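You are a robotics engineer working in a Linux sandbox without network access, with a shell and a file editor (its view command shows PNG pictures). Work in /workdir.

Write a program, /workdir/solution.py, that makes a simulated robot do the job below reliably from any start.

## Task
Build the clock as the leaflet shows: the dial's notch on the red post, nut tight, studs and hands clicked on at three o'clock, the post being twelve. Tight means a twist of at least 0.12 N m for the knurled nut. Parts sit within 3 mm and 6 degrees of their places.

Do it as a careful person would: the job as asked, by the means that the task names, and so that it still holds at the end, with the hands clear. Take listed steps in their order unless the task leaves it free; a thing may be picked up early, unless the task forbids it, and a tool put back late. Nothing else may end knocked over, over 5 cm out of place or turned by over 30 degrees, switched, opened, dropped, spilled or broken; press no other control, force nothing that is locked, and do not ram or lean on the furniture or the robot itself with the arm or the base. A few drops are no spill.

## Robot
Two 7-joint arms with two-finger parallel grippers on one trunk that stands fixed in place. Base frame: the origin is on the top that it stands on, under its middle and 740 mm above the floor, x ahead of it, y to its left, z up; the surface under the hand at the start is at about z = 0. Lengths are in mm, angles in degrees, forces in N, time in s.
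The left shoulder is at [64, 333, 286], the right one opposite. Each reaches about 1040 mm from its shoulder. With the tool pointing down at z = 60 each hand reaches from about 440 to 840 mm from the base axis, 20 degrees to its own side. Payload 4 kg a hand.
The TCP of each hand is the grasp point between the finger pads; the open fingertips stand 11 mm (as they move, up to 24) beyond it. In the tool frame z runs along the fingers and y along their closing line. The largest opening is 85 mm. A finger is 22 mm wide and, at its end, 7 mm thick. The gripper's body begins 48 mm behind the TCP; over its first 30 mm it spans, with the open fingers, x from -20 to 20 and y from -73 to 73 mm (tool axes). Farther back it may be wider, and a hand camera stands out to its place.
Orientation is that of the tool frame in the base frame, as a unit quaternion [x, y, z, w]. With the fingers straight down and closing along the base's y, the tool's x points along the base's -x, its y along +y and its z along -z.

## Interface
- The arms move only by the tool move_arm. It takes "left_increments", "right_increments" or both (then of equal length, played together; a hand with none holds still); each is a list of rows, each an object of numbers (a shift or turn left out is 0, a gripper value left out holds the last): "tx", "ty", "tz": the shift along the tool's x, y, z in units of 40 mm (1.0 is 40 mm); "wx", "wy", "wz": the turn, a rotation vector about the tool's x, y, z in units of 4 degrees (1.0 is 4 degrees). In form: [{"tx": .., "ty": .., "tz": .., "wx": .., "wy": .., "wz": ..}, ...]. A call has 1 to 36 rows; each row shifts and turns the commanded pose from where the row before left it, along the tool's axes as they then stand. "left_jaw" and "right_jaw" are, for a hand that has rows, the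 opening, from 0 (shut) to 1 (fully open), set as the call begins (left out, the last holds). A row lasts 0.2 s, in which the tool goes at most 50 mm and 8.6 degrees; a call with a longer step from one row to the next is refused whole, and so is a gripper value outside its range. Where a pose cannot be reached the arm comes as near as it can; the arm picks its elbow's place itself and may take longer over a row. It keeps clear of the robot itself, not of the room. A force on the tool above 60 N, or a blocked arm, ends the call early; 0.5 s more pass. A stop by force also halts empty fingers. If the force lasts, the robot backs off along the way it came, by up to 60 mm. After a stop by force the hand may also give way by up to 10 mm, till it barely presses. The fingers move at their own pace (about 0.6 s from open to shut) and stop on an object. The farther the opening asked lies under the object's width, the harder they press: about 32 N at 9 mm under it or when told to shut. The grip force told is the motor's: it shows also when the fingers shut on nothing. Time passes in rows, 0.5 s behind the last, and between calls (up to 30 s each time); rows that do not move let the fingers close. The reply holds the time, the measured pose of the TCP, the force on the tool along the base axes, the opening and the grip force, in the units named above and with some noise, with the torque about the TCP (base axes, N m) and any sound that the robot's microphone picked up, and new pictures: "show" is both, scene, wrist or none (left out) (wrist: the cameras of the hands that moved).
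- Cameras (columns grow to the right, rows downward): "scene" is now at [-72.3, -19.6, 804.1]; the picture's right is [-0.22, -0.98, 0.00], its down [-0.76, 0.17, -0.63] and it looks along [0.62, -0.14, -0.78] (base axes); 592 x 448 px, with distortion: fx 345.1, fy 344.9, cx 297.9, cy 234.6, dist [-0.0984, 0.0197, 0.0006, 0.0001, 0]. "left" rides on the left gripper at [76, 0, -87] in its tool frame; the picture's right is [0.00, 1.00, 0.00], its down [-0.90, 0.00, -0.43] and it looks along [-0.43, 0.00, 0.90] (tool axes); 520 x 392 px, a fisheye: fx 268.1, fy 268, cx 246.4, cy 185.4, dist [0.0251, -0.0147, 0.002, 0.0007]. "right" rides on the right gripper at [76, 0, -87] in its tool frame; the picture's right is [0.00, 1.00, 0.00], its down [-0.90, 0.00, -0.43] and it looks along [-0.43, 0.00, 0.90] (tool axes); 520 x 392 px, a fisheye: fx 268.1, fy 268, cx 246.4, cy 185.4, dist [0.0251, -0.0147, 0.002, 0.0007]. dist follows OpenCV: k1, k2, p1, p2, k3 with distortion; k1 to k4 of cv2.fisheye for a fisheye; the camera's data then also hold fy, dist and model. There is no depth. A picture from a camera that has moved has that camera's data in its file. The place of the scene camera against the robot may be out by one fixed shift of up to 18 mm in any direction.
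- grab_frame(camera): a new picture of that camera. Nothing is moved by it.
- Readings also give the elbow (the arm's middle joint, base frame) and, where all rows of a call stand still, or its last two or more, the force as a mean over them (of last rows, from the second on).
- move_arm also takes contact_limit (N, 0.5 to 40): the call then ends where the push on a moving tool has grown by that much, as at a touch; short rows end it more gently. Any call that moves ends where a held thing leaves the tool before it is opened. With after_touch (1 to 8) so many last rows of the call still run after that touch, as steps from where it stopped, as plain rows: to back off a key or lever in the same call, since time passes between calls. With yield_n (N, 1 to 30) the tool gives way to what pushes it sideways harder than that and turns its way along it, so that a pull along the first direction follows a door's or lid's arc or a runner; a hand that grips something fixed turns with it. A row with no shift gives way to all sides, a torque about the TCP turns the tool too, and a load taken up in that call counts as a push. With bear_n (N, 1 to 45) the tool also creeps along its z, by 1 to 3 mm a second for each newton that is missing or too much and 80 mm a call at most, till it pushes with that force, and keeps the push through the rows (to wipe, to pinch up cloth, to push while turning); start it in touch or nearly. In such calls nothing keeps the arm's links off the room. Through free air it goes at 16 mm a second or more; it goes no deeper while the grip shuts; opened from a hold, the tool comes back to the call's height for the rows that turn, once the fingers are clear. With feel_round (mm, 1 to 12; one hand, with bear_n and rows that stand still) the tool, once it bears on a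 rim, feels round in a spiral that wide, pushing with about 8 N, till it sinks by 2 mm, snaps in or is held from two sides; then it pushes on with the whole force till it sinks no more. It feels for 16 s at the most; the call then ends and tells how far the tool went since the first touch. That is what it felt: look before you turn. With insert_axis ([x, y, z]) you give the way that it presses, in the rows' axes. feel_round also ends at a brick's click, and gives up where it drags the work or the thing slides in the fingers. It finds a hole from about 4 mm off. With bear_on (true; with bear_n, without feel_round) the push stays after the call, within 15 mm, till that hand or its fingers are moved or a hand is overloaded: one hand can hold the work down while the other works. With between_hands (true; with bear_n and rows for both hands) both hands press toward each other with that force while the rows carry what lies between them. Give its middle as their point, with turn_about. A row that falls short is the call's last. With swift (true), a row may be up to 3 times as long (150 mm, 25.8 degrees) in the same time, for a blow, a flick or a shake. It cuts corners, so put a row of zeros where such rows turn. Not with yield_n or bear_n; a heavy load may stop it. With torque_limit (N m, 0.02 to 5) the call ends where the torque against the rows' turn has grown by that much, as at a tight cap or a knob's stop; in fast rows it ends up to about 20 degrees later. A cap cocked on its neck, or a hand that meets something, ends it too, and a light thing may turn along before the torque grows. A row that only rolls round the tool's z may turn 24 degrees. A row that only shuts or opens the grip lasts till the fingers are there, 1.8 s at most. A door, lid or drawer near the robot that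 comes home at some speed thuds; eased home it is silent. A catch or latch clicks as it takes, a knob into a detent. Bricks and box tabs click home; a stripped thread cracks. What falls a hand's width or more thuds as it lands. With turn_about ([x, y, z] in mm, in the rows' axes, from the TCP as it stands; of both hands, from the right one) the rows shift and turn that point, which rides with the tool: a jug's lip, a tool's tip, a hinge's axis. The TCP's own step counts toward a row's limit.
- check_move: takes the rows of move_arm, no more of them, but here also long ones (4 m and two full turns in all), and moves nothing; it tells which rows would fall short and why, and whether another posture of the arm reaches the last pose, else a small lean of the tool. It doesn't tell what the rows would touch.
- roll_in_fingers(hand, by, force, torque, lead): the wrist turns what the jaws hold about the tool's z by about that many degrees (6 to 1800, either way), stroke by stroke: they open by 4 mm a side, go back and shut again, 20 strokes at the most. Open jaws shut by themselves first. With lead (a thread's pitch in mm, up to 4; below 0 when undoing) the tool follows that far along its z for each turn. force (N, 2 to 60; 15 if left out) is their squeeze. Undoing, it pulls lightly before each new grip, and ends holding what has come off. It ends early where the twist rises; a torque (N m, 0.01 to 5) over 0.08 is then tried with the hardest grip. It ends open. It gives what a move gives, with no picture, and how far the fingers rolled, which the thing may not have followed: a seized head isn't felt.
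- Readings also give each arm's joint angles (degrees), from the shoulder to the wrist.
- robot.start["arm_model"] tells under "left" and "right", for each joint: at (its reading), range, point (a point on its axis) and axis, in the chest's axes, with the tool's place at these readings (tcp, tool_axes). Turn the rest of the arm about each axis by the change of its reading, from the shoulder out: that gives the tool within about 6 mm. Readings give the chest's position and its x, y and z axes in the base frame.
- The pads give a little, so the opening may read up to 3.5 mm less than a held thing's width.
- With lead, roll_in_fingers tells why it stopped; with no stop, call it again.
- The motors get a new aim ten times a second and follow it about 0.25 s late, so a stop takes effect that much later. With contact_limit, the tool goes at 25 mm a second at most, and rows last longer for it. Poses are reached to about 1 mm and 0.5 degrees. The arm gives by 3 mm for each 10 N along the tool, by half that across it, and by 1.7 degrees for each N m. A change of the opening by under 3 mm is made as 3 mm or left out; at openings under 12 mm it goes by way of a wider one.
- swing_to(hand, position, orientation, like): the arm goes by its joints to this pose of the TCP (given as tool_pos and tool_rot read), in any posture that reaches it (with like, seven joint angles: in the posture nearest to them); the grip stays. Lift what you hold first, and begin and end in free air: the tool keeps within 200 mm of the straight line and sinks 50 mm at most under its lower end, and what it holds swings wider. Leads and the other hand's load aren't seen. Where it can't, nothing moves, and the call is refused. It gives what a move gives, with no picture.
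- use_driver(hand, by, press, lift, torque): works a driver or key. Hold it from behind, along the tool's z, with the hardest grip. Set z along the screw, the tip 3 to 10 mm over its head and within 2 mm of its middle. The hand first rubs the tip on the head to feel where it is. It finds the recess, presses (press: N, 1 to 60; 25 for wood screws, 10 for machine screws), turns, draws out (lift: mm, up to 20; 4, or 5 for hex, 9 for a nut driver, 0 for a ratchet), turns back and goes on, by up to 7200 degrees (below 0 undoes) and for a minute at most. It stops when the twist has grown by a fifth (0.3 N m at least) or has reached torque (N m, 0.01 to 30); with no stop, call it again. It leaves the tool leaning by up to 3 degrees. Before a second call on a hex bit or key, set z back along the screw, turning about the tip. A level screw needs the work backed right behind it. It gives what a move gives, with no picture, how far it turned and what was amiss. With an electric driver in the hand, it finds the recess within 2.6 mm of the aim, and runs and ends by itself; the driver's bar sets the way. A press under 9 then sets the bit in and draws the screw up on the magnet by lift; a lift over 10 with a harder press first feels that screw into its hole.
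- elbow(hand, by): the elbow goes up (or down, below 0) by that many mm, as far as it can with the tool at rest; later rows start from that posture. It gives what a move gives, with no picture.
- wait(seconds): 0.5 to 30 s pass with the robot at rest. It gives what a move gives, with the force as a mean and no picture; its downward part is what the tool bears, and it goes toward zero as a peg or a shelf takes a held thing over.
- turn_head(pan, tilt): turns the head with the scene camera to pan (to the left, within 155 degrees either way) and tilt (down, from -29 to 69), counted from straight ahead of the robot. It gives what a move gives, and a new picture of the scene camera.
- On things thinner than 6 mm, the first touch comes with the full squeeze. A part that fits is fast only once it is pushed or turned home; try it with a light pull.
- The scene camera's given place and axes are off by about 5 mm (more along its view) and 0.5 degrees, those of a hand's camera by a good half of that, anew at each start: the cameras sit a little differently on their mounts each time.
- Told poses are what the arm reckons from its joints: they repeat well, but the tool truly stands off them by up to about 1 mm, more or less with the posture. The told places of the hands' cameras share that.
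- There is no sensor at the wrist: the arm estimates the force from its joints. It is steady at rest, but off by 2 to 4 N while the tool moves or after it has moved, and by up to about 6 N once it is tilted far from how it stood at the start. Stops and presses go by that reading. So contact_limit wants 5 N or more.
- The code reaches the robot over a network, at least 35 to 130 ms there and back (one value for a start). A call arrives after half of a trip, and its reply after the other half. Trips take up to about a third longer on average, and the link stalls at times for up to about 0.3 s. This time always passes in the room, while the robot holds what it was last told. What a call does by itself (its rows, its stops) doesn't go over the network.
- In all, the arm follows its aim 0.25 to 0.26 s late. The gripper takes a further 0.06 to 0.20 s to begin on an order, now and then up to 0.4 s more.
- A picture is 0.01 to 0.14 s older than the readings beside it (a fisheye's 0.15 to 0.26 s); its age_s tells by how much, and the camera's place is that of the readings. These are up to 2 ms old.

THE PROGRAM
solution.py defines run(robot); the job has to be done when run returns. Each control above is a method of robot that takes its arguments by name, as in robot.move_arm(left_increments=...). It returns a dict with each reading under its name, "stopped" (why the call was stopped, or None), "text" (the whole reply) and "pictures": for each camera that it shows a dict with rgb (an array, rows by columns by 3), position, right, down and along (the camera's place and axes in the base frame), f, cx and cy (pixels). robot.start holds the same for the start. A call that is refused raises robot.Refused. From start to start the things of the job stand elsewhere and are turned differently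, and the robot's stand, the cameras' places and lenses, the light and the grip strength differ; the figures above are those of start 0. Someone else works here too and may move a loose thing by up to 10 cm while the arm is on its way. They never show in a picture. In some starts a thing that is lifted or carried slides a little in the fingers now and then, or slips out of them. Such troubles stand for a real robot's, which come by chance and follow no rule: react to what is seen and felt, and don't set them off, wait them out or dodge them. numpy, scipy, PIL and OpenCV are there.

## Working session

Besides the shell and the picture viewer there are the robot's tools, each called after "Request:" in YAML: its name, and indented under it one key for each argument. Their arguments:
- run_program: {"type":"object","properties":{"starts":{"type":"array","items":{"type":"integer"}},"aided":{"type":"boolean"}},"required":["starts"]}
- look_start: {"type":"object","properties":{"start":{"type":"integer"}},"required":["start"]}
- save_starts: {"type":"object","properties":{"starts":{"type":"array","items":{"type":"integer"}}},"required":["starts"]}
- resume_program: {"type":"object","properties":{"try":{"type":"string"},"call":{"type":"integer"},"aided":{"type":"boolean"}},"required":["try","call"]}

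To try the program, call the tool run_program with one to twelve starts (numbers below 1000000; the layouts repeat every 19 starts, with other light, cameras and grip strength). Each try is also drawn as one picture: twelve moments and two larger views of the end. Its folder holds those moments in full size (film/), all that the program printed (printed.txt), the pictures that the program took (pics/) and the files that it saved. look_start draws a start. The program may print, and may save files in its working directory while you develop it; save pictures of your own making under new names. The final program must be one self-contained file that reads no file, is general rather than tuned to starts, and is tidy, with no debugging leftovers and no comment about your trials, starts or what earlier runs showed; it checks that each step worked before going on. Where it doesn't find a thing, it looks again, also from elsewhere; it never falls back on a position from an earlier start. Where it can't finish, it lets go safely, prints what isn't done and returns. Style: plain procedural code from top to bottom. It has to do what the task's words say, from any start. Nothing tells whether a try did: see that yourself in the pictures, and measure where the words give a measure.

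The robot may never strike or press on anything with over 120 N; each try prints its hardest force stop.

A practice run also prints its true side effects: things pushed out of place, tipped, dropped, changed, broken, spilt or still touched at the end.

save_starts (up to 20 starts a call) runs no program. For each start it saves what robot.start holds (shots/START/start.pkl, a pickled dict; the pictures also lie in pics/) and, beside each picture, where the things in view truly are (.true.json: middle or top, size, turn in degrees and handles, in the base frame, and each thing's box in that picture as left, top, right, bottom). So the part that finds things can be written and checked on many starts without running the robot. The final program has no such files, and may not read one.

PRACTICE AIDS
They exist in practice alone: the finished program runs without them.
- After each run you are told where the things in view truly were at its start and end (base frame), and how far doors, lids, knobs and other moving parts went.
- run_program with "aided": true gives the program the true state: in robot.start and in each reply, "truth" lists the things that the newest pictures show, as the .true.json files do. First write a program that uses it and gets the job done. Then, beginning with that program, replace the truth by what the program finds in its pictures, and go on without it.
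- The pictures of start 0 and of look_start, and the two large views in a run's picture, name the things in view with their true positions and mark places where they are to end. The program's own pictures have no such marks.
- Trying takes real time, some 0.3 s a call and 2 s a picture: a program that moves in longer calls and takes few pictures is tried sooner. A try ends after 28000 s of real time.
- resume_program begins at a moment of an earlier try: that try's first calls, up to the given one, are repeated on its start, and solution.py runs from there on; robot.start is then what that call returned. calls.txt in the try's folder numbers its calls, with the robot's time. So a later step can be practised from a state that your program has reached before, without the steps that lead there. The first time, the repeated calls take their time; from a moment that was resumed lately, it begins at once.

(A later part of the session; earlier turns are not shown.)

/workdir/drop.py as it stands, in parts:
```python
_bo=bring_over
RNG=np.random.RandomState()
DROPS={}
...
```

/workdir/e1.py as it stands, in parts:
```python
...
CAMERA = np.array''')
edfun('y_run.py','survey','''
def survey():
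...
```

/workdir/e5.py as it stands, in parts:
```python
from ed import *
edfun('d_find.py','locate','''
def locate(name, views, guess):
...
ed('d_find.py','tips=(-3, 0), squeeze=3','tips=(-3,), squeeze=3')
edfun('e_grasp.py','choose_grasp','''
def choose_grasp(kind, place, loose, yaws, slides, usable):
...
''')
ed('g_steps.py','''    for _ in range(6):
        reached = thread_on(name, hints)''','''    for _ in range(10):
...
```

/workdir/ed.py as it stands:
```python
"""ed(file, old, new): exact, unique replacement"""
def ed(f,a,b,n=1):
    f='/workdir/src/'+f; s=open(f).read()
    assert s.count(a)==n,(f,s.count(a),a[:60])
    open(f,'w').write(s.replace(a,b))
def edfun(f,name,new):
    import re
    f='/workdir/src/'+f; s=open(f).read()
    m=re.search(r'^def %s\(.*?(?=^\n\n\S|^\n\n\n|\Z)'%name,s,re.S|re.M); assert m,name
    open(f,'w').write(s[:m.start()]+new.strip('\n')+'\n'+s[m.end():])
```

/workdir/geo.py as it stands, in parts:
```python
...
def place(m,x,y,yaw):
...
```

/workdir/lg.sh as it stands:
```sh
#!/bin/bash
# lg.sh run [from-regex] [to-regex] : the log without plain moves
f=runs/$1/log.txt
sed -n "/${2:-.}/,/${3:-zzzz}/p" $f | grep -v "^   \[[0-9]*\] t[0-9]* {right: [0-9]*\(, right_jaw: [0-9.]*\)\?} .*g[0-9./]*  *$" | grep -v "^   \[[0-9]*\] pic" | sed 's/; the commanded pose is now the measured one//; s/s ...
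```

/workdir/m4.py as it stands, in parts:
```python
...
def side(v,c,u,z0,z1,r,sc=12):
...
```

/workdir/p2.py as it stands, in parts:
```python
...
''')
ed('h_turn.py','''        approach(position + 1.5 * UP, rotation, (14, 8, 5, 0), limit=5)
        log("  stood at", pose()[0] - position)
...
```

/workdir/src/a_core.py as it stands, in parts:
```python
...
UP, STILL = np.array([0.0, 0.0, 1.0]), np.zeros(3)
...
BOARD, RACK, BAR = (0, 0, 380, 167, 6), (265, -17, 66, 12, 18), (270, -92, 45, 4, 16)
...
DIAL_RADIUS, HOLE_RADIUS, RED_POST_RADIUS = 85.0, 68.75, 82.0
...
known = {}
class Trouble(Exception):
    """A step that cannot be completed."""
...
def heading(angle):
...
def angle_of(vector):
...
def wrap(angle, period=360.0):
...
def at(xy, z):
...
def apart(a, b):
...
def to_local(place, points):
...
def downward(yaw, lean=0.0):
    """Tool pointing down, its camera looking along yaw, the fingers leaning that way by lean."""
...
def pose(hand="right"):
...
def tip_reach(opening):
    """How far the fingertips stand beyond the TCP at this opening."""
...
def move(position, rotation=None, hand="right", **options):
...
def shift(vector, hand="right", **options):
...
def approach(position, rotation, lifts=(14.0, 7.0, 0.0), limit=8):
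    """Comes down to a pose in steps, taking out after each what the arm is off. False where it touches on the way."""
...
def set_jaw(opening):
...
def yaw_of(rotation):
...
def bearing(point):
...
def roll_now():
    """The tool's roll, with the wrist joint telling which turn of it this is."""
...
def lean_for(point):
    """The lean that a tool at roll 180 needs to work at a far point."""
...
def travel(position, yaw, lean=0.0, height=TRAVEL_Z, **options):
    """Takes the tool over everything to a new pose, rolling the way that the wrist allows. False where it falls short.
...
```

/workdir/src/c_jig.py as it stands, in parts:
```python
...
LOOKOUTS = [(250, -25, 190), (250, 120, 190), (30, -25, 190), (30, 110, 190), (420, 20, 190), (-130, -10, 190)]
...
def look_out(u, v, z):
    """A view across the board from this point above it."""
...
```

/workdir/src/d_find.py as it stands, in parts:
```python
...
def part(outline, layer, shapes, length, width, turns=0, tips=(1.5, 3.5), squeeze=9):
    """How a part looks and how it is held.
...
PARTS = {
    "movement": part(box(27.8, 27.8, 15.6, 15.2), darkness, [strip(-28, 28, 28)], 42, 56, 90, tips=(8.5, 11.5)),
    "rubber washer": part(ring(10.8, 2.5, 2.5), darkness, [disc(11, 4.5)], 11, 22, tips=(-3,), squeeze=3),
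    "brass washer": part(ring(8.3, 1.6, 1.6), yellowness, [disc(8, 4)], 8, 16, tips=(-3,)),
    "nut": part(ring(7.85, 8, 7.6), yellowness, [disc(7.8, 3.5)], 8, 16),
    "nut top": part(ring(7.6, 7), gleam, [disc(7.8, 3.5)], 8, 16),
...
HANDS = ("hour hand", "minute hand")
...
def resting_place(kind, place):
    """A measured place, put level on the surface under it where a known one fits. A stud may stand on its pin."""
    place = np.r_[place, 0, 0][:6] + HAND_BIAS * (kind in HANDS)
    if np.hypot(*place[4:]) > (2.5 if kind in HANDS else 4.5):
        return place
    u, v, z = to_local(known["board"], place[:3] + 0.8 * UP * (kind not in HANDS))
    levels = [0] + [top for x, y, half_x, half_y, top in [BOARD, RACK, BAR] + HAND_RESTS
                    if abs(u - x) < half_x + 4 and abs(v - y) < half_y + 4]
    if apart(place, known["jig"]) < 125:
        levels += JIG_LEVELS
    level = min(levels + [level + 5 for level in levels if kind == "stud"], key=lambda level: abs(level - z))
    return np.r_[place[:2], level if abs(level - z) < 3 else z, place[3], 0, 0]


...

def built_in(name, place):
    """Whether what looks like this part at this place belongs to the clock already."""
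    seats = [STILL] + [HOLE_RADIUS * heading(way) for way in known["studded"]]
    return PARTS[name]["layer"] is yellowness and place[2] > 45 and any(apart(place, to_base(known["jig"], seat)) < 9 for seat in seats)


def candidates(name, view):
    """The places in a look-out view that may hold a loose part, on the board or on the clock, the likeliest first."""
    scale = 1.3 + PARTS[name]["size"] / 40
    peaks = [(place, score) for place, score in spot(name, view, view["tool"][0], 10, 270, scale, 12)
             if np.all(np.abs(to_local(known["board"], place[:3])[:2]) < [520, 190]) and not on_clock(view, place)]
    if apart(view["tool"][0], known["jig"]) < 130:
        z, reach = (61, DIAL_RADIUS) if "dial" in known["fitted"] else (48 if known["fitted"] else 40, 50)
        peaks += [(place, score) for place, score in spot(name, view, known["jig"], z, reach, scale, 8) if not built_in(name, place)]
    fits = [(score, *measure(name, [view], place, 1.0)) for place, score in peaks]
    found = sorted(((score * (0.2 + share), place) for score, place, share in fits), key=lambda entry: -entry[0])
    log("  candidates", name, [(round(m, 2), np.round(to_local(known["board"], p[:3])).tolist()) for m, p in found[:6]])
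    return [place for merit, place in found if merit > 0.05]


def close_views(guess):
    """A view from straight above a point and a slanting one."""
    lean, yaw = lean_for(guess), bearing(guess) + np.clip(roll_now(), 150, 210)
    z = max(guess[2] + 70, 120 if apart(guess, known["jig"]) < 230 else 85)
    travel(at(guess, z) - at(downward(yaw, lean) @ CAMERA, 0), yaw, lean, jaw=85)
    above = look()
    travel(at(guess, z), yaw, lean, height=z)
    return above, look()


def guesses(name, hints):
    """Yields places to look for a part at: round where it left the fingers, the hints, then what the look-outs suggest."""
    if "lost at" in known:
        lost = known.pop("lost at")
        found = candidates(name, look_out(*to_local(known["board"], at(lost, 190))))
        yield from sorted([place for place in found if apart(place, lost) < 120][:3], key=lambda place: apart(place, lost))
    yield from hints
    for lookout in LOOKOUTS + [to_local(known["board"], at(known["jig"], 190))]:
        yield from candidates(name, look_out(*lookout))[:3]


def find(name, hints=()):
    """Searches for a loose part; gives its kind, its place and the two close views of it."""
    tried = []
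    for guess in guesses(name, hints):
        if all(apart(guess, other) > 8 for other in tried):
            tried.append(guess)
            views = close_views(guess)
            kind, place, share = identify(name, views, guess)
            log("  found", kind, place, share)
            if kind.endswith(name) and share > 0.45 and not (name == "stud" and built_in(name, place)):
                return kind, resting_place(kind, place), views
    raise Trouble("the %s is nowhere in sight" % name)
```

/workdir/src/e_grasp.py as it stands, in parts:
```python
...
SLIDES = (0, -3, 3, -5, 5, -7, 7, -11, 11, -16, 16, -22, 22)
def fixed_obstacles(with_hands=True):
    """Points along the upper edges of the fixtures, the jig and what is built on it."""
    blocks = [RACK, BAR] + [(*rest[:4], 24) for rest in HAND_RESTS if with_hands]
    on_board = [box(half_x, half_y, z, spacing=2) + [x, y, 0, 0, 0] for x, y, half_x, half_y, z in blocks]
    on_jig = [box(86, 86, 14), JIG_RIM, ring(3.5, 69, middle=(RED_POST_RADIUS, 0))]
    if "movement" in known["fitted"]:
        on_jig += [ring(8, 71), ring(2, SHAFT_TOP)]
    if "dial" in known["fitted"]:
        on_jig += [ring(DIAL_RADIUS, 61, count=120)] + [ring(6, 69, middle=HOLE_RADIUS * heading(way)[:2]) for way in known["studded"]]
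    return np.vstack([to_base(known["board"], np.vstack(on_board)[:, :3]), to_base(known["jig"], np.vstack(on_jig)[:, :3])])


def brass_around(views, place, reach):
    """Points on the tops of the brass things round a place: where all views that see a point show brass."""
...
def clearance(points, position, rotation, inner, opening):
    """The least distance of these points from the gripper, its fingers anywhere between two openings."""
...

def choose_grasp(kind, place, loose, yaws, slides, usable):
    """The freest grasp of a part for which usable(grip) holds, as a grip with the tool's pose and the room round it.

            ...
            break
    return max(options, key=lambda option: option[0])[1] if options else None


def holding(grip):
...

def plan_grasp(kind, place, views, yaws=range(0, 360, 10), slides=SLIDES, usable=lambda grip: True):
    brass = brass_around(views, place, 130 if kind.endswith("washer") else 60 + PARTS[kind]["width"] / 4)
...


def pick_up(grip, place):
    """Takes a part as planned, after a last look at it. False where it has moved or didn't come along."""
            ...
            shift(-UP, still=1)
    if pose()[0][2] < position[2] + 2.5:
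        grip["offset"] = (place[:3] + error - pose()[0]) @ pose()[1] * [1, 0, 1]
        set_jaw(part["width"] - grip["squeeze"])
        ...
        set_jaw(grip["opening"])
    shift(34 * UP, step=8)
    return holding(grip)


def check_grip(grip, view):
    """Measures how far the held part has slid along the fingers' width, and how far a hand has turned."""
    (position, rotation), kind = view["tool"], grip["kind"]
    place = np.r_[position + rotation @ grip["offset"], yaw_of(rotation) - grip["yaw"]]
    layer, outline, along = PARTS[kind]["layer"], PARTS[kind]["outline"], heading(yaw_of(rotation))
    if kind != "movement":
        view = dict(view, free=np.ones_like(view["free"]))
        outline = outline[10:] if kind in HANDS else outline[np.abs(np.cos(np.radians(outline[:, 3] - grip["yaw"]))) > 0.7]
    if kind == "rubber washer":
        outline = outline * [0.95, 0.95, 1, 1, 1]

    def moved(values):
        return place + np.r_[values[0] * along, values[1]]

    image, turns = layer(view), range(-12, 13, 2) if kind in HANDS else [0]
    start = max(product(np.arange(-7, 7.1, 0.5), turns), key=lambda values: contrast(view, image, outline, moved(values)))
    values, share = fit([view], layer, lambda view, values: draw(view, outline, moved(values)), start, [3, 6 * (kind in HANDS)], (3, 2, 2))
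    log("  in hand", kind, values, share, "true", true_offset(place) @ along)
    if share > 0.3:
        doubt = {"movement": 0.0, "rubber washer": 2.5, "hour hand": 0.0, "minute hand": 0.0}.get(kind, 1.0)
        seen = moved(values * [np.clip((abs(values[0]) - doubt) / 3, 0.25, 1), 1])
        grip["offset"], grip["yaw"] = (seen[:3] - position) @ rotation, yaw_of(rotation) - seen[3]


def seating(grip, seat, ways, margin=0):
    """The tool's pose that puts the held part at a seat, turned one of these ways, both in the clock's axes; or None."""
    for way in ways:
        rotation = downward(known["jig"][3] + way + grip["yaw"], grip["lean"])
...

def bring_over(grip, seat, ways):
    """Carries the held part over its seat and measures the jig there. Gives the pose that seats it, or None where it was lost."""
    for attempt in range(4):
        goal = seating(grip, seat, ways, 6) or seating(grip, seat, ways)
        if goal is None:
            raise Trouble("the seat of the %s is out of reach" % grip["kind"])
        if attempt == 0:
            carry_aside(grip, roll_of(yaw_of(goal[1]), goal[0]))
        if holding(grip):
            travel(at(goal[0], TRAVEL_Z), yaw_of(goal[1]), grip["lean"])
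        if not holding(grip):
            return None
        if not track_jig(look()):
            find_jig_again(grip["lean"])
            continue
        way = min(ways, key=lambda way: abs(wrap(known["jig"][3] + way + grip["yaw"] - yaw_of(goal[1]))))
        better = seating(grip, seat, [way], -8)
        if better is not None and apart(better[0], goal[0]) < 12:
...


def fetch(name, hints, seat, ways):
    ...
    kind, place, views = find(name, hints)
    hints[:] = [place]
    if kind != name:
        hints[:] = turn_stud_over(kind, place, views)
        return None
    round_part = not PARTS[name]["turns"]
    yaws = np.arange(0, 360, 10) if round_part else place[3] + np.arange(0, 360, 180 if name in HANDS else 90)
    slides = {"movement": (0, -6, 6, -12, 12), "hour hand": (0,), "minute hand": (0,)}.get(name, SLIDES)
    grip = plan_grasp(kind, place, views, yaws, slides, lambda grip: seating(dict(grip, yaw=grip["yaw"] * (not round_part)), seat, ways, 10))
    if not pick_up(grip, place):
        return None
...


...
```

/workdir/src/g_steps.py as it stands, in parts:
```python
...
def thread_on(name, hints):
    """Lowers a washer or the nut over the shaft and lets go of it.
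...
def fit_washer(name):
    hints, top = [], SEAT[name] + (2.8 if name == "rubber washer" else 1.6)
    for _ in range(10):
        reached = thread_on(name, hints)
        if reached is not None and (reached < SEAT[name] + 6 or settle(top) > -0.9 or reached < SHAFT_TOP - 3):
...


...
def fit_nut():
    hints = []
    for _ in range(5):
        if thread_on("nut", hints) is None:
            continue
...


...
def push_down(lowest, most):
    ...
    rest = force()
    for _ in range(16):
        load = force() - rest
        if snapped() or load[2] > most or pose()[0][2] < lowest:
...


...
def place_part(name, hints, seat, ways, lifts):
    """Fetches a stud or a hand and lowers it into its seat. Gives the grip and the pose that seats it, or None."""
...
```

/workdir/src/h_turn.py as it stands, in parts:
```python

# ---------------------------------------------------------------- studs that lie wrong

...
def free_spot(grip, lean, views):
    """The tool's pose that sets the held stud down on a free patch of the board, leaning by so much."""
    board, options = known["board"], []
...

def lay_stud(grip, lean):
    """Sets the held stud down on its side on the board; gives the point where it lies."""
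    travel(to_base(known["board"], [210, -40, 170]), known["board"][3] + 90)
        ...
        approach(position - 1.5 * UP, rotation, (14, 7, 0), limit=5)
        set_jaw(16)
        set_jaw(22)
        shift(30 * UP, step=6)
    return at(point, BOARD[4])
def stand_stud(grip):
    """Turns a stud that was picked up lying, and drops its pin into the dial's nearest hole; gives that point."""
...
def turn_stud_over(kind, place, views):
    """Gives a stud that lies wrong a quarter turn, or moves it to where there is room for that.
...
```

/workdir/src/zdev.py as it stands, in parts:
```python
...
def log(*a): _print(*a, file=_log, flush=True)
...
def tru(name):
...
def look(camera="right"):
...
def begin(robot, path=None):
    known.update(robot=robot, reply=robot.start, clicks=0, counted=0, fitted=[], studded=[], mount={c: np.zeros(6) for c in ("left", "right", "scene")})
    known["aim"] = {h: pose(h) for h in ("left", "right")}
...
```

```bash
cd /workdir; python - <<'E'
from ed import *
edfun('d_find.py','built_in','''def built_in(name, place):
    """Whether what looks like this part at this place belongs to the clock already."""
    x, y, z = to_local(known["jig"], place[:3])
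    if name in HANDS:
        return "hour hand" in known["fitted"] and abs(x) < 8 and -60 < y < 25 and abs(wrap(place[3] - known["jig"][3] + 90, 180)) < 15
    seats = [STILL] + [HOLE_RADIUS * heading(way) for way in known["studded"]]
    return PARTS[name]["layer"] is yellowness and z > 45 and any(apart((x, y), seat) < 9 for seat in seats)
''')
ed('d_find.py','''def candidates(name, view):
    """The places in a look-out view that may hold a loose part, on the board or on the clock, the likeliest first."""''',
'''def candidates(name, view, clock_too=False):
    """The places in a look-out view that may hold a loose part, the likeliest first."""''')
ed('d_find.py','''    if apart(view["tool"][0], known["jig"]) < 130:''','''    if clock_too:''')
edfun('d_find.py','guesses','''def guesses(name, hints):
    """Yields places to look for a part at: round where it left the fingers, the hints, then what the look-outs suggest."""
    if "lost at" in known:
        lost = known.pop("lost at")
        found = candidates(name, look_out(*to_local(known["board"], at(lost, 190))), apart(lost, known["jig"]) < 150)
        yield from sorted([place for place in found if apart(place, lost) < 120][:3], key=lambda place: apart(place, lost))
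    yield from hints
    for lookout in LOOKOUTS:
        yield from candidates(name, look_out(*lookout))[:3]
    yield from candidates(name, look_out(*to_local(known["board"], at(known["jig"], 190))), True)[:5]
''')
ed('d_find.py','not (name == "stud" and built_in(name, place))','not (name in ("stud", "minute hand") and built_in(name, place))')
ed('d_find.py','''    lean, yaw = lean_for(guess), bearing(guess) + np.clip(roll_now(), 150, 210)
''','''    lean, yaw = lean_for(guess), bearing(guess) + known.pop("other side", np.clip(roll_now(), 150, 210))
''')
ed('d_find.py','''    return np.r_[place[:2], level if abs(level - z) < 3 else z, place[3], 0, 0]''',
'''    return np.r_[place[:2], level if abs(level - z) < (12 if kind.endswith("washer") else 3) else z, place[3], 0, 0]''')
ed('e_grasp.py','blocks = [RACK, BAR] + ','blocks = [BOARD, RACK, BAR] + ')
ed('e_grasp.py','''    if pose()[0][2] < position[2] + 2.5:
        grip["offset"]''','''    if pose()[0][2] < position[2] + 2.5:
        grip["offset"]''')
ed('e_grasp.py','''    shift(34 * UP, step=8)
    return holding(grip)
''','''    shift(34 * UP, step=8)
    if not holding(grip):
        known["other side"] = np.random.default_rng(int(known["reply"]["t"])).uniform(110, 250)
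    return holding(grip)


def drag_clear(grip, place, loose):
    """Drags a washer under the shut fingertips to where there is room to pinch it; gives that point."""
    width, points = PARTS[grip["kind"]]["width"], np.vstack([fixed_obstacles(), loose])
    points = points[(points[:, 2] > min(place[2], 57) + 2) & (np.hypot(*(points - place[:3]).T[:2]) < 250)]

    def merit(stroke):
        lane = min(np.hypot(*(points - place[:3] - part * stroke).T[:2]).min(initial=50) for part in np.linspace(0.2, 1, 6))
        goal, rotation = place[:3] + stroke, downward(bearing(place) + 90, grip["lean"])
        room = clearance(points, goal - rotation @ grip["offset"], rotation, width, width + 10)
        edge = to_local(known["board"], goal)[1] + BOARD[3] - 25
        return 3 * min(lane - width / 2, 2) + min(room, 8) + min(edge, 0) - np.linalg.norm(stroke) / 40

    stroke = max((far * heading(way) for far in (25, 45, 70) for way in range(0, 360, 15)), key=merit)
    position = place[:3] + (2 + tip_reach(0)) * UP
    yaw = max(bearing(place) + np.arange(90, 271, 15), key=lambda yaw: min(clearance(points, position, downward(yaw), 0, 0), 5)
              + min(clearance(points, position + stroke, downward(yaw), 0, 0), 5))
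    log("  drag", stroke, merit(stroke), yaw)
    travel(position + 35 * UP, yaw, height=pose()[0][2], jaw=0)
    if approach(position + 3 * UP, downward(yaw), (16, 0), limit=5):
        shift(-12 * UP, step=1, contact_limit=5)
    shift(-1.5 * UP, still=1)
    shift(stroke, step=4, contact_limit=15)
    shift(35 * UP, step=8)
    return place[:3] + stroke
''')
edfun('e_grasp.py','plan_grasp','''def loose_around(kind, place, views):
    """Points on the other brass things that lie round a part."""
    brass = brass_around(views, place, 130 if kind.endswith("washer") else 60 + PARTS[kind]["width"] / 4)
    return brass[np.hypot(*(brass - place[:3]).T[:2]) > PARTS[kind]["width"] / 2 + (5.5 if kind == "lying stud" else 2.5)]
''')
ed('e_grasp.py','''def choose_grasp(kind, place, loose, yaws, slides, usable):''','''def choose_grasp(kind, place, loose, yaws=range(0, 360, 10), slides=SLIDES, usable=lambda grip: True):''')
ed('e_grasp.py','''    return max(options, key=lambda option: option[0])[1] if options else None
''','''    if not options:
        raise Trouble("the %s is out of reach" % kind)
    grip = max(options, key=lambda option: option[0])[1]
    log("  grasp", {key: np.round(value, 1).tolist() for key, value in grip.items() if key not in ("kind", "pose")}, yaw_of(grip["pose"][1]))
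    return grip
''')
ed('e_grasp.py','''    hints[:] = [place]
    if kind != name:
        hints[:] = turn_stud_over(kind, place, views)
        return None
''','''    loose, hints[:] = loose_around(kind, place, views), [place]
    if kind != name:
        hints[:] = [turn_over(kind, place, loose)]
        return None
''')
ed('e_grasp.py','''    grip = plan_grasp(kind, place, views, yaws, slides, lambda grip: seating(dict(grip, yaw=grip["yaw"] * (not round_part)), seat, ways, 10))
''','''    grip = choose_grasp(kind, place, loose, yaws, slides, lambda grip: seating(dict(grip, yaw=grip["yaw"] * (not round_part)), seat, ways, 10))
    known["dragged"] = grip["tips"] == 0 and grip["room"] < 2 and not known.get("dragged")
    if known["dragged"]:
        hints[:] = [drag_clear(grip, place, loose)]
        return None
''')
edfun('h_turn.py','turn_stud_over','''def turn_over(kind, place, loose):
    """Gives a stud or a nut that lies wrong a quarter turn, or moves it to where there is room for that.

    Gives the place to look for it at afterwards."""
    grip = choose_grasp(kind, place, loose, place[3] + np.arange(0, 360, PARTS[kind]["turns"] or 10), (-7, -6, -8))
    cramped = grip["room"] < -0.5
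    if cramped:
        grip = choose_grasp(kind, place, loose)
    if not pick_up(grip, place):
        return place
    if cramped:
        return lay_down(grip, grip["lean"])
    return stand_stud(grip) if kind == "lying stud" else lay_down(grip, -66)
''')
ed('h_turn.py','''def lay_stud(grip, lean):
    """Sets the held stud down on its side on the board; gives the point where it lies."""''','''def lay_down(grip, lean):
    """Sets the held part down on the board with the tool at this lean; gives the point where it lies."""''')
ed('h_turn.py','''        set_jaw(16)
        set_jaw(22)
''','''        set_jaw(PARTS[grip["kind"]]["width"] + 4)
        set_jaw(PARTS[grip["kind"]]["width"] + 10)
''')
ed('h_turn.py','sets the held stud down on a free','sets the held part down on a free')
ed('h_turn.py','studs that lie wrong','parts that lie wrong')
ed('g_steps.py','''    for _ in range(5):
        if thread_on("nut"''','''    for _ in range(12):
        if thread_on("nut"''')
ed('g_steps.py','''    for _ in range(10):
        reached = thread_on''','''    for _ in range(16):
        reached = thread_on''')
ed('g_steps.py','''    for _ in range(10):
        placed = place_part("stud"''','''    for _ in range(16):
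        placed = place_part("stud"''')
E
grep -n "plan_grasp\|lay_stud" src/*.py
```

```text
(no output)
```

```bash
cd /workdir; python - <<'E'
from ed import *
ed('e_grasp.py','''    if not holding(grip):
        known["other side"] = np.random.default_rng(int(known["reply"]["t"])).uniform(110, 250)
''','''    known["misses"] = 0 if holding(grip) else known["misses"] + 1
''')
ed('d_find.py','''    """A view from straight above a point and a slanting one."""
    lean, yaw = lean_for(guess), bearing(guess) + known.pop("other side", np.clip(roll_now(), 150, 210))
''','''    """A view from straight above a point and a slanting one; after a missed grasp, from another side."""
    lean, yaw = lean_for(guess), bearing(guess) + (np.clip(roll_now(), 150, 210), 250, 110)[known["misses"] % 3]
''')
ed('y_run.py','clicks=0, counted=0, ','clicks=0, counted=0, misses=0, ')
ed('zdev.py','clicks=0, counted=0, ','clicks=0, counted=0, misses=0, ')
s=open('drop.py').read()
a=s.index('def bring_over'); b=s.index('def run')
s=s[:a]+'''def bring_over(grip, seat, ways):
    if DROPS.get(grip['kind']):
        how=DROPS[grip['kind']].pop(0)
        here,jig=pose()[0],known['jig']; far=apart(here,jig); d=heading(angle_of(here-jig[:3])) if far>100 else heading(known['board'][3])
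        if how=='low' and far>175: p=at(jig,here[2])+d*RNG.uniform(170,far)
        elif how=='dial': p=at(jig,125)+d*RNG.uniform(25,70)
        elif how=='mid': p=at(jig,125)+d*RNG.uniform(90,160)
        else: p=at(jig,RNG.uniform(80,125))+d*min(far,170)
        moving=how!='high' and apart(here,p)>50
        travel(p+moving*45*d, yaw_of(pose()[1]), grip['lean'], height=p[2])
        move(p-moving*15*d,step=16,jaw=PARTS[grip['kind']]['width']+10,still=2); known['lost at']=pose()[0]
        look(); T=tru({'movement':'clock movement','nut':'knurled nut','stud':'hour stud'}.get(grip['kind'],grip['kind']))
        T=min(T,key=lambda t:apart(t['centre'],p)) if T else None
        log('DROP',grip['kind'],how,T and (np.round(to_local(known['board'],T['centre'])),T['centre'],T['tilt']))
        return None
    return _bo(grip, seat, ways)
'''+s[b:]
open('drop.py','w').write(s)
E
cat drop.py > x3.py; cat >> x3.py <<'E'
LAST=5
PLAN={'rubber washer':['low','high'],'brass washer':['low','high'],'nut':['low','high','high']}
E
python build.py x3.py
```

```text
(no output)
```

Request:
run_program:
  starts: [55,56,57,58,59,61]
  aided: true

```text
start 55: the program ran to its end; ended at 159 s after 118 calls; force stops 0; side effects: none; picture: runs/037_start55/film.png
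truly, at the start (base frame, mm): clock jig middle [604.0, -391.0, 38.0], turned 132.0 degrees; clock movement middle [619.0, -204.0, 30.0], turned -47.0 degrees; rubber washer middle [536.0, -111.0, 17.0], turned 135.0 degrees; poured dial middle [790.0, -523.0, 39.0], turned 100.0 degrees; brass washer middle [501.0, -76.0, 17.0], turned 135.0 degrees; knurled nut middle [526.0, -260.0, 10.0], turned -131.0 degrees; hour stud middle [461.0, -181.0, 13.0], turned 131.0 degrees; hour stud middle [406.0, -152.0, 13.0], turned -146.0 degrees; hour stud middle [462.0, -106.0, 13.0], turned -55.0 degrees; hour stud middle [419.0, -50.0, 13.0], turned 21.0 degrees; hour hand middle [458.0, -249.0, 21.0], turned 135.0 degrees; minute hand middle [412.0, -281.0, 21.0], turned 45.0 degrees; leaflet middle [407.0, -577.0, 133.0], turned 141.0 degrees; clock work board middle [646.0, -349.0, 18.0], turned 135.0 degrees
truly, at the end (base frame, mm): clock jig middle [604.0, -391.0, 38.0], turned 132.0 degrees; clock movement middle [608.0, -387.0, 60.0], turned 132.0 degrees; rubber washer middle [541.0, -126.0, 14.0], turned 143.0 degrees; poured dial middle [790.0, -523.0, 39.0], turned 100.0 degrees; brass washer middle [501.0, -76.0, 17.0], turned 135.0 degrees; knurled nut middle [526.0, -260.0, 10.0], turned -131.0 degrees; hour stud middle [461.0, -181.0, 13.0], turned 131.0 degrees; hour stud middle [406.0, -152.0, 13.0], turned -146.0 degrees; hour stud middle [462.0, -106.0, 13.0], turned -55.0 degrees; hour stud middle [419.0, -50.0, 13.0], turned 21.0 degrees; hour hand middle [458.0, -249.0, 21.0], turned 135.0 degrees; minute hand middle [412.0, -281.0, 21.0], turned 45.0 degrees; clock work board middle [646.0, -349.0, 18.0], turned 135.0 degrees; leaflet middle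 [407.0, -577.0, 133.0], turned 141.0 degrees
Stopped: the rubber washer is nowhere in sight ['movement']

start 56: the program ran to its end; ended at 123 s after 93 calls; force stops 0; side effects: none; picture: runs/037_start56/film.png
truly, at the start (base frame, mm): clock jig middle [723.0, -323.0, 38.0], turned -51.0 degrees; clock movement middle [395.0, -189.0, 30.0], turned 134.0 degrees; rubber washer middle [557.0, -143.0, 17.0], turned 135.0 degrees; poured dial middle [808.0, -556.0, 39.0], turned 100.0 degrees; brass washer middle [522.0, -108.0, 17.0], turned 135.0 degrees; knurled nut middle [561.0, -230.0, 10.0], turned -77.0 degrees; hour stud middle [520.0, -165.0, 13.0], turned 176.0 degrees; hour stud middle [537.0, -107.0, 13.0], turned -51.0 degrees; hour stud middle [504.0, -142.0, 13.0], turned 63.0 degrees; hour stud middle [400.0, -92.0, 7.0], turned 133.0 degrees; hour hand middle [477.0, -280.0, 21.0], turned 135.0 degrees; minute hand middle [432.0, -312.0, 21.0], turned 45.0 degrees; leaflet middle [493.0, -642.0, 133.0], turned 127.0 degrees; clock work board middle [665.0, -382.0, 18.0], turned 135.0 degrees
truly, at the end (base frame, mm): clock jig middle [723.0, -323.0, 38.0], turned -51.0 degrees; clock movement middle [719.0, -327.0, 60.0], turned 129.0 degrees; rubber washer middle [577.0, -145.0, 12.0], turned 142.0 degrees; poured dial middle [808.0, -556.0, 39.0], turned 100.0 degrees; brass washer middle [522.0, -108.0, 17.0], turned 135.0 degrees; knurled nut middle [561.0, -230.0, 10.0], turned -77.0 degrees; hour stud middle [521.0, -165.0, 13.0], turned 176.0 degrees; hour stud middle [537.0, -107.0, 13.0], turned -51.0 degrees; hour stud middle [504.0, -142.0, 13.0], turned 63.0 degrees; hour stud middle [400.0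, -92.0, 7.0], turned 133.0 degrees; hour hand middle [477.0, -280.0, 21.0], turned 135.0 degrees; minute hand middle [432.0, -312.0, 21.0], turned 45.0 degrees; clock work board middle [665.0, -382.0, 18.0], turned 135.0 degrees; leaflet middle [493.0, -642.0, 133.0], turned 127.0 degrees
Stopped: the rubber washer is out of reach ['movement']

start 57: the program ran to its end; ended at 410 s after 267 calls; force stops 0; side effects: none; picture: runs/037_start57/film.png
truly, at the start (base frame, mm): clock jig middle [583.0, -328.0, 38.0], turned 134.0 degrees; clock movement middle [527.0, -117.0, 30.0], turned -41.0 degrees; rubber washer middle [498.0, -69.0, 17.0], turned 134.0 degrees; poured dial middle [744.0, -485.0, 39.0], turned 99.0 degrees; brass washer middle [464.0, -33.0, 17.0], turned 134.0 degrees; knurled nut middle [523.0, -193.0, 10.0], turned 104.0 degrees; hour stud middle [431.0, -137.0, 13.0], turned -152.0 degrees; hour stud middle [543.0, -53.0, 13.0], turned 35.0 degrees; hour stud middle [491.0, -30.0, 13.0], turned 170.0 degrees; hour stud middle [474.0, 3.0, 13.0], turned 62.0 degrees; hour hand middle [417.0, -204.0, 21.0], turned 134.0 degrees; minute hand middle [371.0, -236.0, 21.0], turned 44.0 degrees; leaflet middle [471.0, -609.0, 133.0], turned 138.0 degrees; clock work board middle [603.0, -309.0, 18.0], turned 134.0 degrees
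truly, at the end (base frame, mm): clock jig middle [583.0, -328.0, 38.0], turned 134.0 degrees; clock movement middle [588.0, -324.0, 60.0], turned 134.0 degrees; rubber washer middle [532.0, -179.0, 7.0], turned 111.0 degrees; poured dial middle [744.0, -485.0, 39.0], turned 99.0 degrees; brass washer middle [464.0, -33.0, 17.0], turned 134.0 degrees; knurled nut middle [518.0, -193.0, 10.0], turned 102.0 degrees; hour stud middle [432.0, -137.0, 13.0], turned -152.0 degrees; hour stud middle [543.0, -53.0, 13.0], turned 35.0 degrees; hour stud middle [491.0, -30.0, 13.0], turned 170.0 degrees; hour stud middle [474.0, 3.0, 13.0], turned 62.0 degrees; hour hand middle [417.0, -204.0, 21.0], turned 134.0 degrees; minute hand middle [371.0, -236.0, 21.0], turned 44.0 degrees; clock work board middle [603.0, -309.0, 18.0], turned 134.0 degrees
Stopped: the rubber washer isn't on the shaft ['movement']

start 58: the program ran to its end; ended at 639 s after 340 calls; force stops 0; side effects: none; picture: runs/037_start58/film.png
truly, at the start (base frame, mm): clock jig middle [618.0, -343.0, 38.0], turned 137.0 degrees; clock movement middle [368.0, -83.0, 30.0], turned -152.0 degrees; rubber washer middle [522.0, -108.0, 17.0], turned 135.0 degrees; poured dial middle [773.0, -521.0, 39.0], turned 100.0 degrees; brass washer middle [486.0, -72.0, 17.0], turned 135.0 degrees; knurled nut middle [551.0, -241.0, 10.0], turned -134.0 degrees; hour stud middle [552.0, -92.0, 13.0], turned -133.0 degrees; hour stud middle [498.0, -137.0, 13.0], turned -16.0 degrees; hour stud middle [404.0, -145.0, 13.0], turned 29.0 degrees; hour stud middle [392.0, -8.0, 7.0], turned -125.0 degrees; hour hand middle [442.0, -244.0, 21.0], turned 135.0 degrees; minute hand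 middle [396.0, -277.0, 21.0], turned 45.0 degrees; leaflet middle [446.0, -555.0, 133.0], turned 135.0 degrees; clock work board middle [629.0, -346.0, 18.0], turned 135.0 degrees
truly, at the end (base frame, mm): clock jig middle [618.0, -343.0, 38.0], turned 137.0 degrees; clock movement middle [622.0, -338.0, 60.0], turned 47.0 degrees; rubber washer middle [622.0, -339.0, 54.0], turned 80.0 degrees; poured dial middle [622.0, -338.0, 58.0], turned 138.0 degrees; brass washer middle [622.0, -338.0, 62.0], turned 116.0 degrees; knurled nut middle [622.0, -338.0, 66.0], turned 119.0 degrees; hour stud middle [552.0, -92.0, 13.0], turned -133.0 degrees; hour stud middle [498.0, -137.0, 13.0], turned -16.0 degrees; hour stud middle [404.0, -145.0, 13.0], turned 29.0 degrees; hour stud middle [392.0, -8.0, 7.0], turned -125.0 degrees; hour hand middle [442.0, -244.0, 21.0], turned 135.0 degrees; minute hand middle [396.0, -277.0, 21.0], turned 45.0 degrees; clock work board middle [629.0, -346.0, 18.0], turned 135.0 degrees; leaflet middle [446.0, -555.0, 133.0], turned 135.0 degrees
all done

start 59: the program ran to its end; ended at 623 s after 329 calls; force stops 0; side effects: none; picture: runs/037_start59/film.png
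truly, at the start (base frame, mm): clock jig middle [591.0, -339.0, 38.0], turned 134.0 degrees; clock movement middle [660.0, -218.0, 30.0], turned 134.0 degrees; rubber washer middle [506.0, -80.0, 17.0], turned 134.0 degrees; poured dial middle [752.0, -496.0, 39.0], turned 99.0 degrees; brass washer middle [471.0, -44.0, 17.0], turned 134.0 degrees; knurled nut middle [501.0, -217.0, 10.0], turned -46.0 degrees; hour stud middle [540.0, -121.0, 13.0], turned 57.0 degrees; hour stud middle [446.0, -63.0, 13.0], turned -2.0 degrees; hour stud middle [476.0, -16.0, 13.0], turned 156.0 degrees; hour stud middle [364.0, -87.0, 13.0], turned -26.0 degrees; hour hand middle [425.0, -215.0, 21.0], turned 134.0 degrees; minute hand middle [379.0, -247.0, 21.0], turned 44.0 degrees; leaflet middle [473.0, -615.0, 133.0], turned 141.0 degrees; clock work board middle [611.0, -319.0, 18.0], turned 134.0 degrees
truly, at the end (base frame, mm): clock jig middle [591.0, -339.0, 38.0], turned 134.0 degrees; clock movement middle [595.0, -335.0, 60.0], turned -46.0 degrees; rubber washer middle [595.0, -335.0, 54.0], turned 94.0 degrees; poured dial middle [595.0, -335.0, 58.0], turned 135.0 degrees; brass washer middle [595.0, -335.0, 62.0], turned 74.0 degrees; knurled nut middle [595.0, -335.0, 66.0], turned -87.0 degrees; hour stud middle [540.0, -121.0, 13.0], turned 57.0 degrees; hour stud middle [446.0, -63.0, 13.0], turned -2.0 degrees; hour stud middle [476.0, -16.0, 13.0], turned 156.0 degrees; hour stud middle [364.0, -87.0, 13.0], turned -26.0 degrees; hour hand middle [425.0, -215.0, 21.0], turned 134.0 degrees; minute hand middle [379.0, -247.0, 21.0], turned 44.0 degrees; clock work board middle [611.0, -319.0, 18.0], turned 134.0 degrees
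all done

start 61: the program ran to its end; ended at 797 s after 417 calls; force stops 0; side effects: none; picture: runs/037_start61/film.png
truly, at the start (base frame, mm): clock jig middle [645.0, -472.0, 38.0], turned 135.0 degrees; clock movement middle [680.0, -309.0, 30.0], turned 43.0 degrees; rubber washer middle [557.0, -214.0, 17.0], turned 135.0 degrees; poured dial middle [808.0, -627.0, 39.0], turned 100.0 degrees; brass washer middle [522.0, -178.0, 17.0], turned 135.0 degrees; knurled nut middle [602.0, -361.0, 10.0], turned -148.0 degrees; hour stud middle [578.0, -266.0, 13.0], turned 80.0 degrees; hour stud middle [539.0, -174.0, 13.0], turned 161.0 degrees; hour stud middle [509.0, -224.0, 13.0], turned -88.0 degrees; hour stud middle [475.0, -177.0, 13.0], turned -171.0 degrees; hour hand middle [477.0, -351.0, 21.0], turned 135.0 degrees; minute hand middle [432.0, -383.0, 21.0], turned 45.0 degrees; leaflet middle [425.0, -639.0, 133.0], turned 140.0 degrees; clock work board middle [665.0, -452.0, 18.0], turned 135.0 degrees
truly, at the end (base frame, mm): clock jig middle [645.0, -472.0, 38.0], turned 135.0 degrees; clock movement middle [649.0, -468.0, 60.0], turned -136.0 degrees; poured dial middle [649.0, -468.0, 58.0], turned 135.0 degrees; knurled nut middle [649.0, -468.0, 66.0], turned 79.0 degrees; hour stud middle [577.0, -269.0, 11.0], turned 69.0 degrees; hour stud middle [540.0, -175.0, 13.0], turned 166.0 degrees; hour stud middle [509.0, -224.0, 13.0], turned -88.0 degrees; hour stud middle [475.0, -177.0, 13.0], turned -171.0 degrees; hour hand middle [477.0, -350.0, 21.0], turned 135.0 degrees; minute hand middle [432.0, -382.0, 21.0], turned 45.0 degrees; clock work board middle [665.0, -452.0, 18.0], turned 135.0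 degrees; leaflet middle [425.0, -639.0, 133.0], turned 140.0 degrees
all done
```

```bash
cd /workdir; cat > lg3.sh <<'E'
#!/bin/bash
# compact recovery log
./lg.sh "$@" | grep "DROP\|found\|grasp\|drag\|threaded\|Stopped\|mark\|left the\|candidates\|heard" | grep -v snap | sed "s/'offset'.*'tips'/'tips'/; s/'entry'.*'room'/'room'/; s/'//g; s/  */ /g; s/\(\.[0-9][0-9]\)[0-9]*/\1/g" | cut -c1-${W:-150}
E
chmod +x lg3.sh; for s in 55 56 57; do echo "--- $s"; ./lg3.sh 037_start$s "DROP" | head -42; done
```

```text
--- 55
DROP rubber washer low (array([231., -84., 14.]), [541.0, -126.0, 14.0], 46)
 candidates rubber washer [(0.07, [232.0, -88.0, 10.0]), (0.05, [196.0, 62.0, 10.0]), (0.04, [183.0, 62.0, 10.0]), (0.04, [154.0, 18.0, 10.0]), (0.04,
 found rubber washer [ 543.37 -124.2 6.19 0. ] 0.28
 candidates rubber washer [(0.1, [231.0, -88.0, 10.0]), (0.05, [222.0, 62.0, 10.0]), (0.05, [183.0, 119.0, 10.0]), (0.05, [183.0, 64.0, 10.0]), (0.05,
 found rubber washer [ 451.81 -243.65 7.26 0. ] 0.17
 found rubber washer [ 431.5 -302.97 17.27 0. ] 0.17
 candidates rubber washer [(0.04, [21.0, 83.0, 10.0]), (0.04, [17.0, 24.0, 10.0]), (0.04, [20.0, 66.0, 10.0]), (0.04, [18.0, 39.0, 10.0]), (0.03, [182
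 candidates rubber washer [(0.09, [231.0, -90.0, 10.0]), (0.06, [219.0, 62.0, 10.0]), (0.06, [-204.0, -53.0, 10.0]), (0.06, [-77.0, 67.0, 10.0]), (0.0
 found rubber washer [ 823.73 -444.34 -2.52 0. ] 0.03
 candidates rubber washer [(0.07, [231.0, 118.0, 10.0]), (0.05, [-153.0, 7.0, 10.0]), (0.04, [-210.0, 91.0, 10.0]), (0.04, [219.0, 63.0, 10.0]), (0.04
 found rubber washer [ 387.71 -267.53 -7.06 0. ] 0.16
 candidates rubber washer [(0.07, [232.0, 116.0, 10.0]), (0.07, [230.0, -87.0, 10.0]), (0.06, [220.0, 61.0, 10.0]), (0.05, [149.0, 24.0, 10.0]), (0.05
 candidates rubber washer [(0.08, [-182.0, 100.0, 10.0]), (0.05, [-186.0, 40.0, 10.0]), (0.05, [-175.0, 55.0, 10.0]), (0.05, [-195.0, 91.0, 10.0]), (0
 found rubber washer [ 708.09 -535.88 5.84 0. ] 0.19
 found rubber washer [ 756.35 -499.59 27.57 0. ] 0.26
 found rubber washer [ 738.9 -501.65 15.79 0. ] 0.30
 candidates rubber washer [(0.1, [230.0, -88.0, 10.0]), (0.07, [-218.0, 90.0, 10.0]), (0.07, [-205.0, 99.0, 10.0]), (0.07, [219.0, 63.0, 10.0]), (0.06
 found rubber washer [ 739.31 -556.05 28.52 0. ] 0.07
 found rubber washer [ 709.02 -568.5 22.96 0. ] 0.03
Stopped: the rubber washer is nowhere in sight [movement]
--- 56
DROP rubber washer low (array([ 229., -105., 12.]), [577.0, -145.0, 12.0], 30)
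 candidates rubber washer [(0.13, [229.0, -103.0, 10.0]), (0.04, [388.0, -19.0, 10.0]), (0.03, [-24.0, -158.0, 10.0]), (0.03, [215.0, 66.0, 10.0]), (0
 found rubber washer [ 576.13 -146.79 10.09 0. ] 0.53
Stopped: the rubber washer is out of reach [movement]
--- 57
DROP rubber washer low (array([234., -67., 7.]), [489.0, -92.0, 7.0], 180)
 candidates rubber washer [(0.19, [235.0, -70.0, 9.0]), (0.04, [184.0, 68.0, 10.0]), (0.03, [226.0, 61.0, 10.0]), (0.03, [139.0, -21.0, 10.0]), (0.03,
 found rubber washer [488.68 -90.72 4.43 0. ] 0.98
 grasp {lean: -54, yaw: 150.0, tips: 0, room: -1.6, opening: 26.5} -210.0
 drag [ 31.82 -31.82 0. ] 12.87 119.16
 found rubber washer [ 518.9 -132.99 -3.16 0. ] 0.10
 candidates rubber washer [(0.18, [174.0, -52.0, 9.0]), (0.06, [183.0, 119.0, 10.0]), (0.05, [237.0, 117.0, 10.0]), (0.04, [183.0, 63.0, 10.0]), (0.04
 found rubber washer [ 520.05 -147.31 3.94 0. ] 0.96
 grasp {lean: -61, yaw: 100.0, tips: 0, room: 4.9, opening: 32} -260.0
DROP rubber washer high (array([142., -37., 11.]), [532.0, -179.0, 11.0], 155)
 candidates rubber washer [(0.18, [143.0, -38.0, 9.0]), (0.07, [185.0, 118.0, 10.0]), (0.05, [226.0, 118.0, 10.0]), (0.04, [185.0, 62.0, 10.0]), (0.04
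 found rubber washer [ 531.47 -178.64 7.97 0. ] 0.82
 grasp {lean: -61, yaw: 140.0, tips: 0, room: 9.3, opening: 32} -220.0
 found rubber washer [ 531.23 -178.67 8.1 0. ] 0.78
 grasp {lean: -61, yaw: 140.0, tips: 0, room: 9.2, opening: 32} -220.0
 found rubber washer [ 531.44 -178.18 7.13 0. ] 0.62
 grasp {lean: -61, yaw: 130.0, tips: 0, room: 7.6, opening: 32} -230.0
 found rubber washer [ 531.01 -177.82 8.38 0. ] 0.75
 grasp {lean: -61, yaw: 140.0, tips: 0, room: 8.9, opening: 32} -220.0
 found rubber washer [ 531.43 -178.67 8.06 0. ] 0.82
 grasp {lean: -61, yaw: 140.0, tips: 0, room: 9.3, opening: 32} -220.0
 found rubber washer [ 530.75 -178.08 6.98 0. ] 0.60
 grasp {lean: -61, yaw: 130.0, tips: 0, room: 7.3, opening: 32} -230.0
 found rubber washer [ 530.77 -178.12 8.21 0. ] 0.78
 grasp {lean: -61, yaw: 140.0, tips: 0, room: 8.9, opening: 32} -220.0
 found rubber washer [ 531.17 -178.67 7.75 0. ] 0.83
 grasp {lean: -61, yaw: 140.0, tips: 0, room: 9.2, opening: 32} -220.0
 found rubber washer [ 530.94 -177.99 7.4 0. ] 0.64
 grasp {lean: -61, yaw: 130.0, tips: 0, room: 7.4, opening: 32} -230.0
 found rubber washer [ 531.01 -177.9 8.07 0. ] 0.73
 grasp {lean: -61, yaw: 140.0, tips: 0, room: 8.9, opening: 32} -220.0
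 found rubber washer [ 531.96 -178.16 4.38 0. ] 0.94
 grasp {lean: -61, yaw: 140.0, tips: 0, room: 9.3, opening: 32} -220.0
 found rubber washer [ 531.64 -177.35 3.51 0. ] 0.94
 grasp {lean: -61, yaw: 130.0, tips: 0, room: 7.3, opening: 32} -230.0
 found rubber washer [ 531.51 -177.81 4.48 0. ] 0.89
 grasp {lean: -61, yaw: 140.0, tips: 0, room: 9.1, opening: 32} -220.0
Stopped: the rubber washer isnt on the shaft [movement]
```

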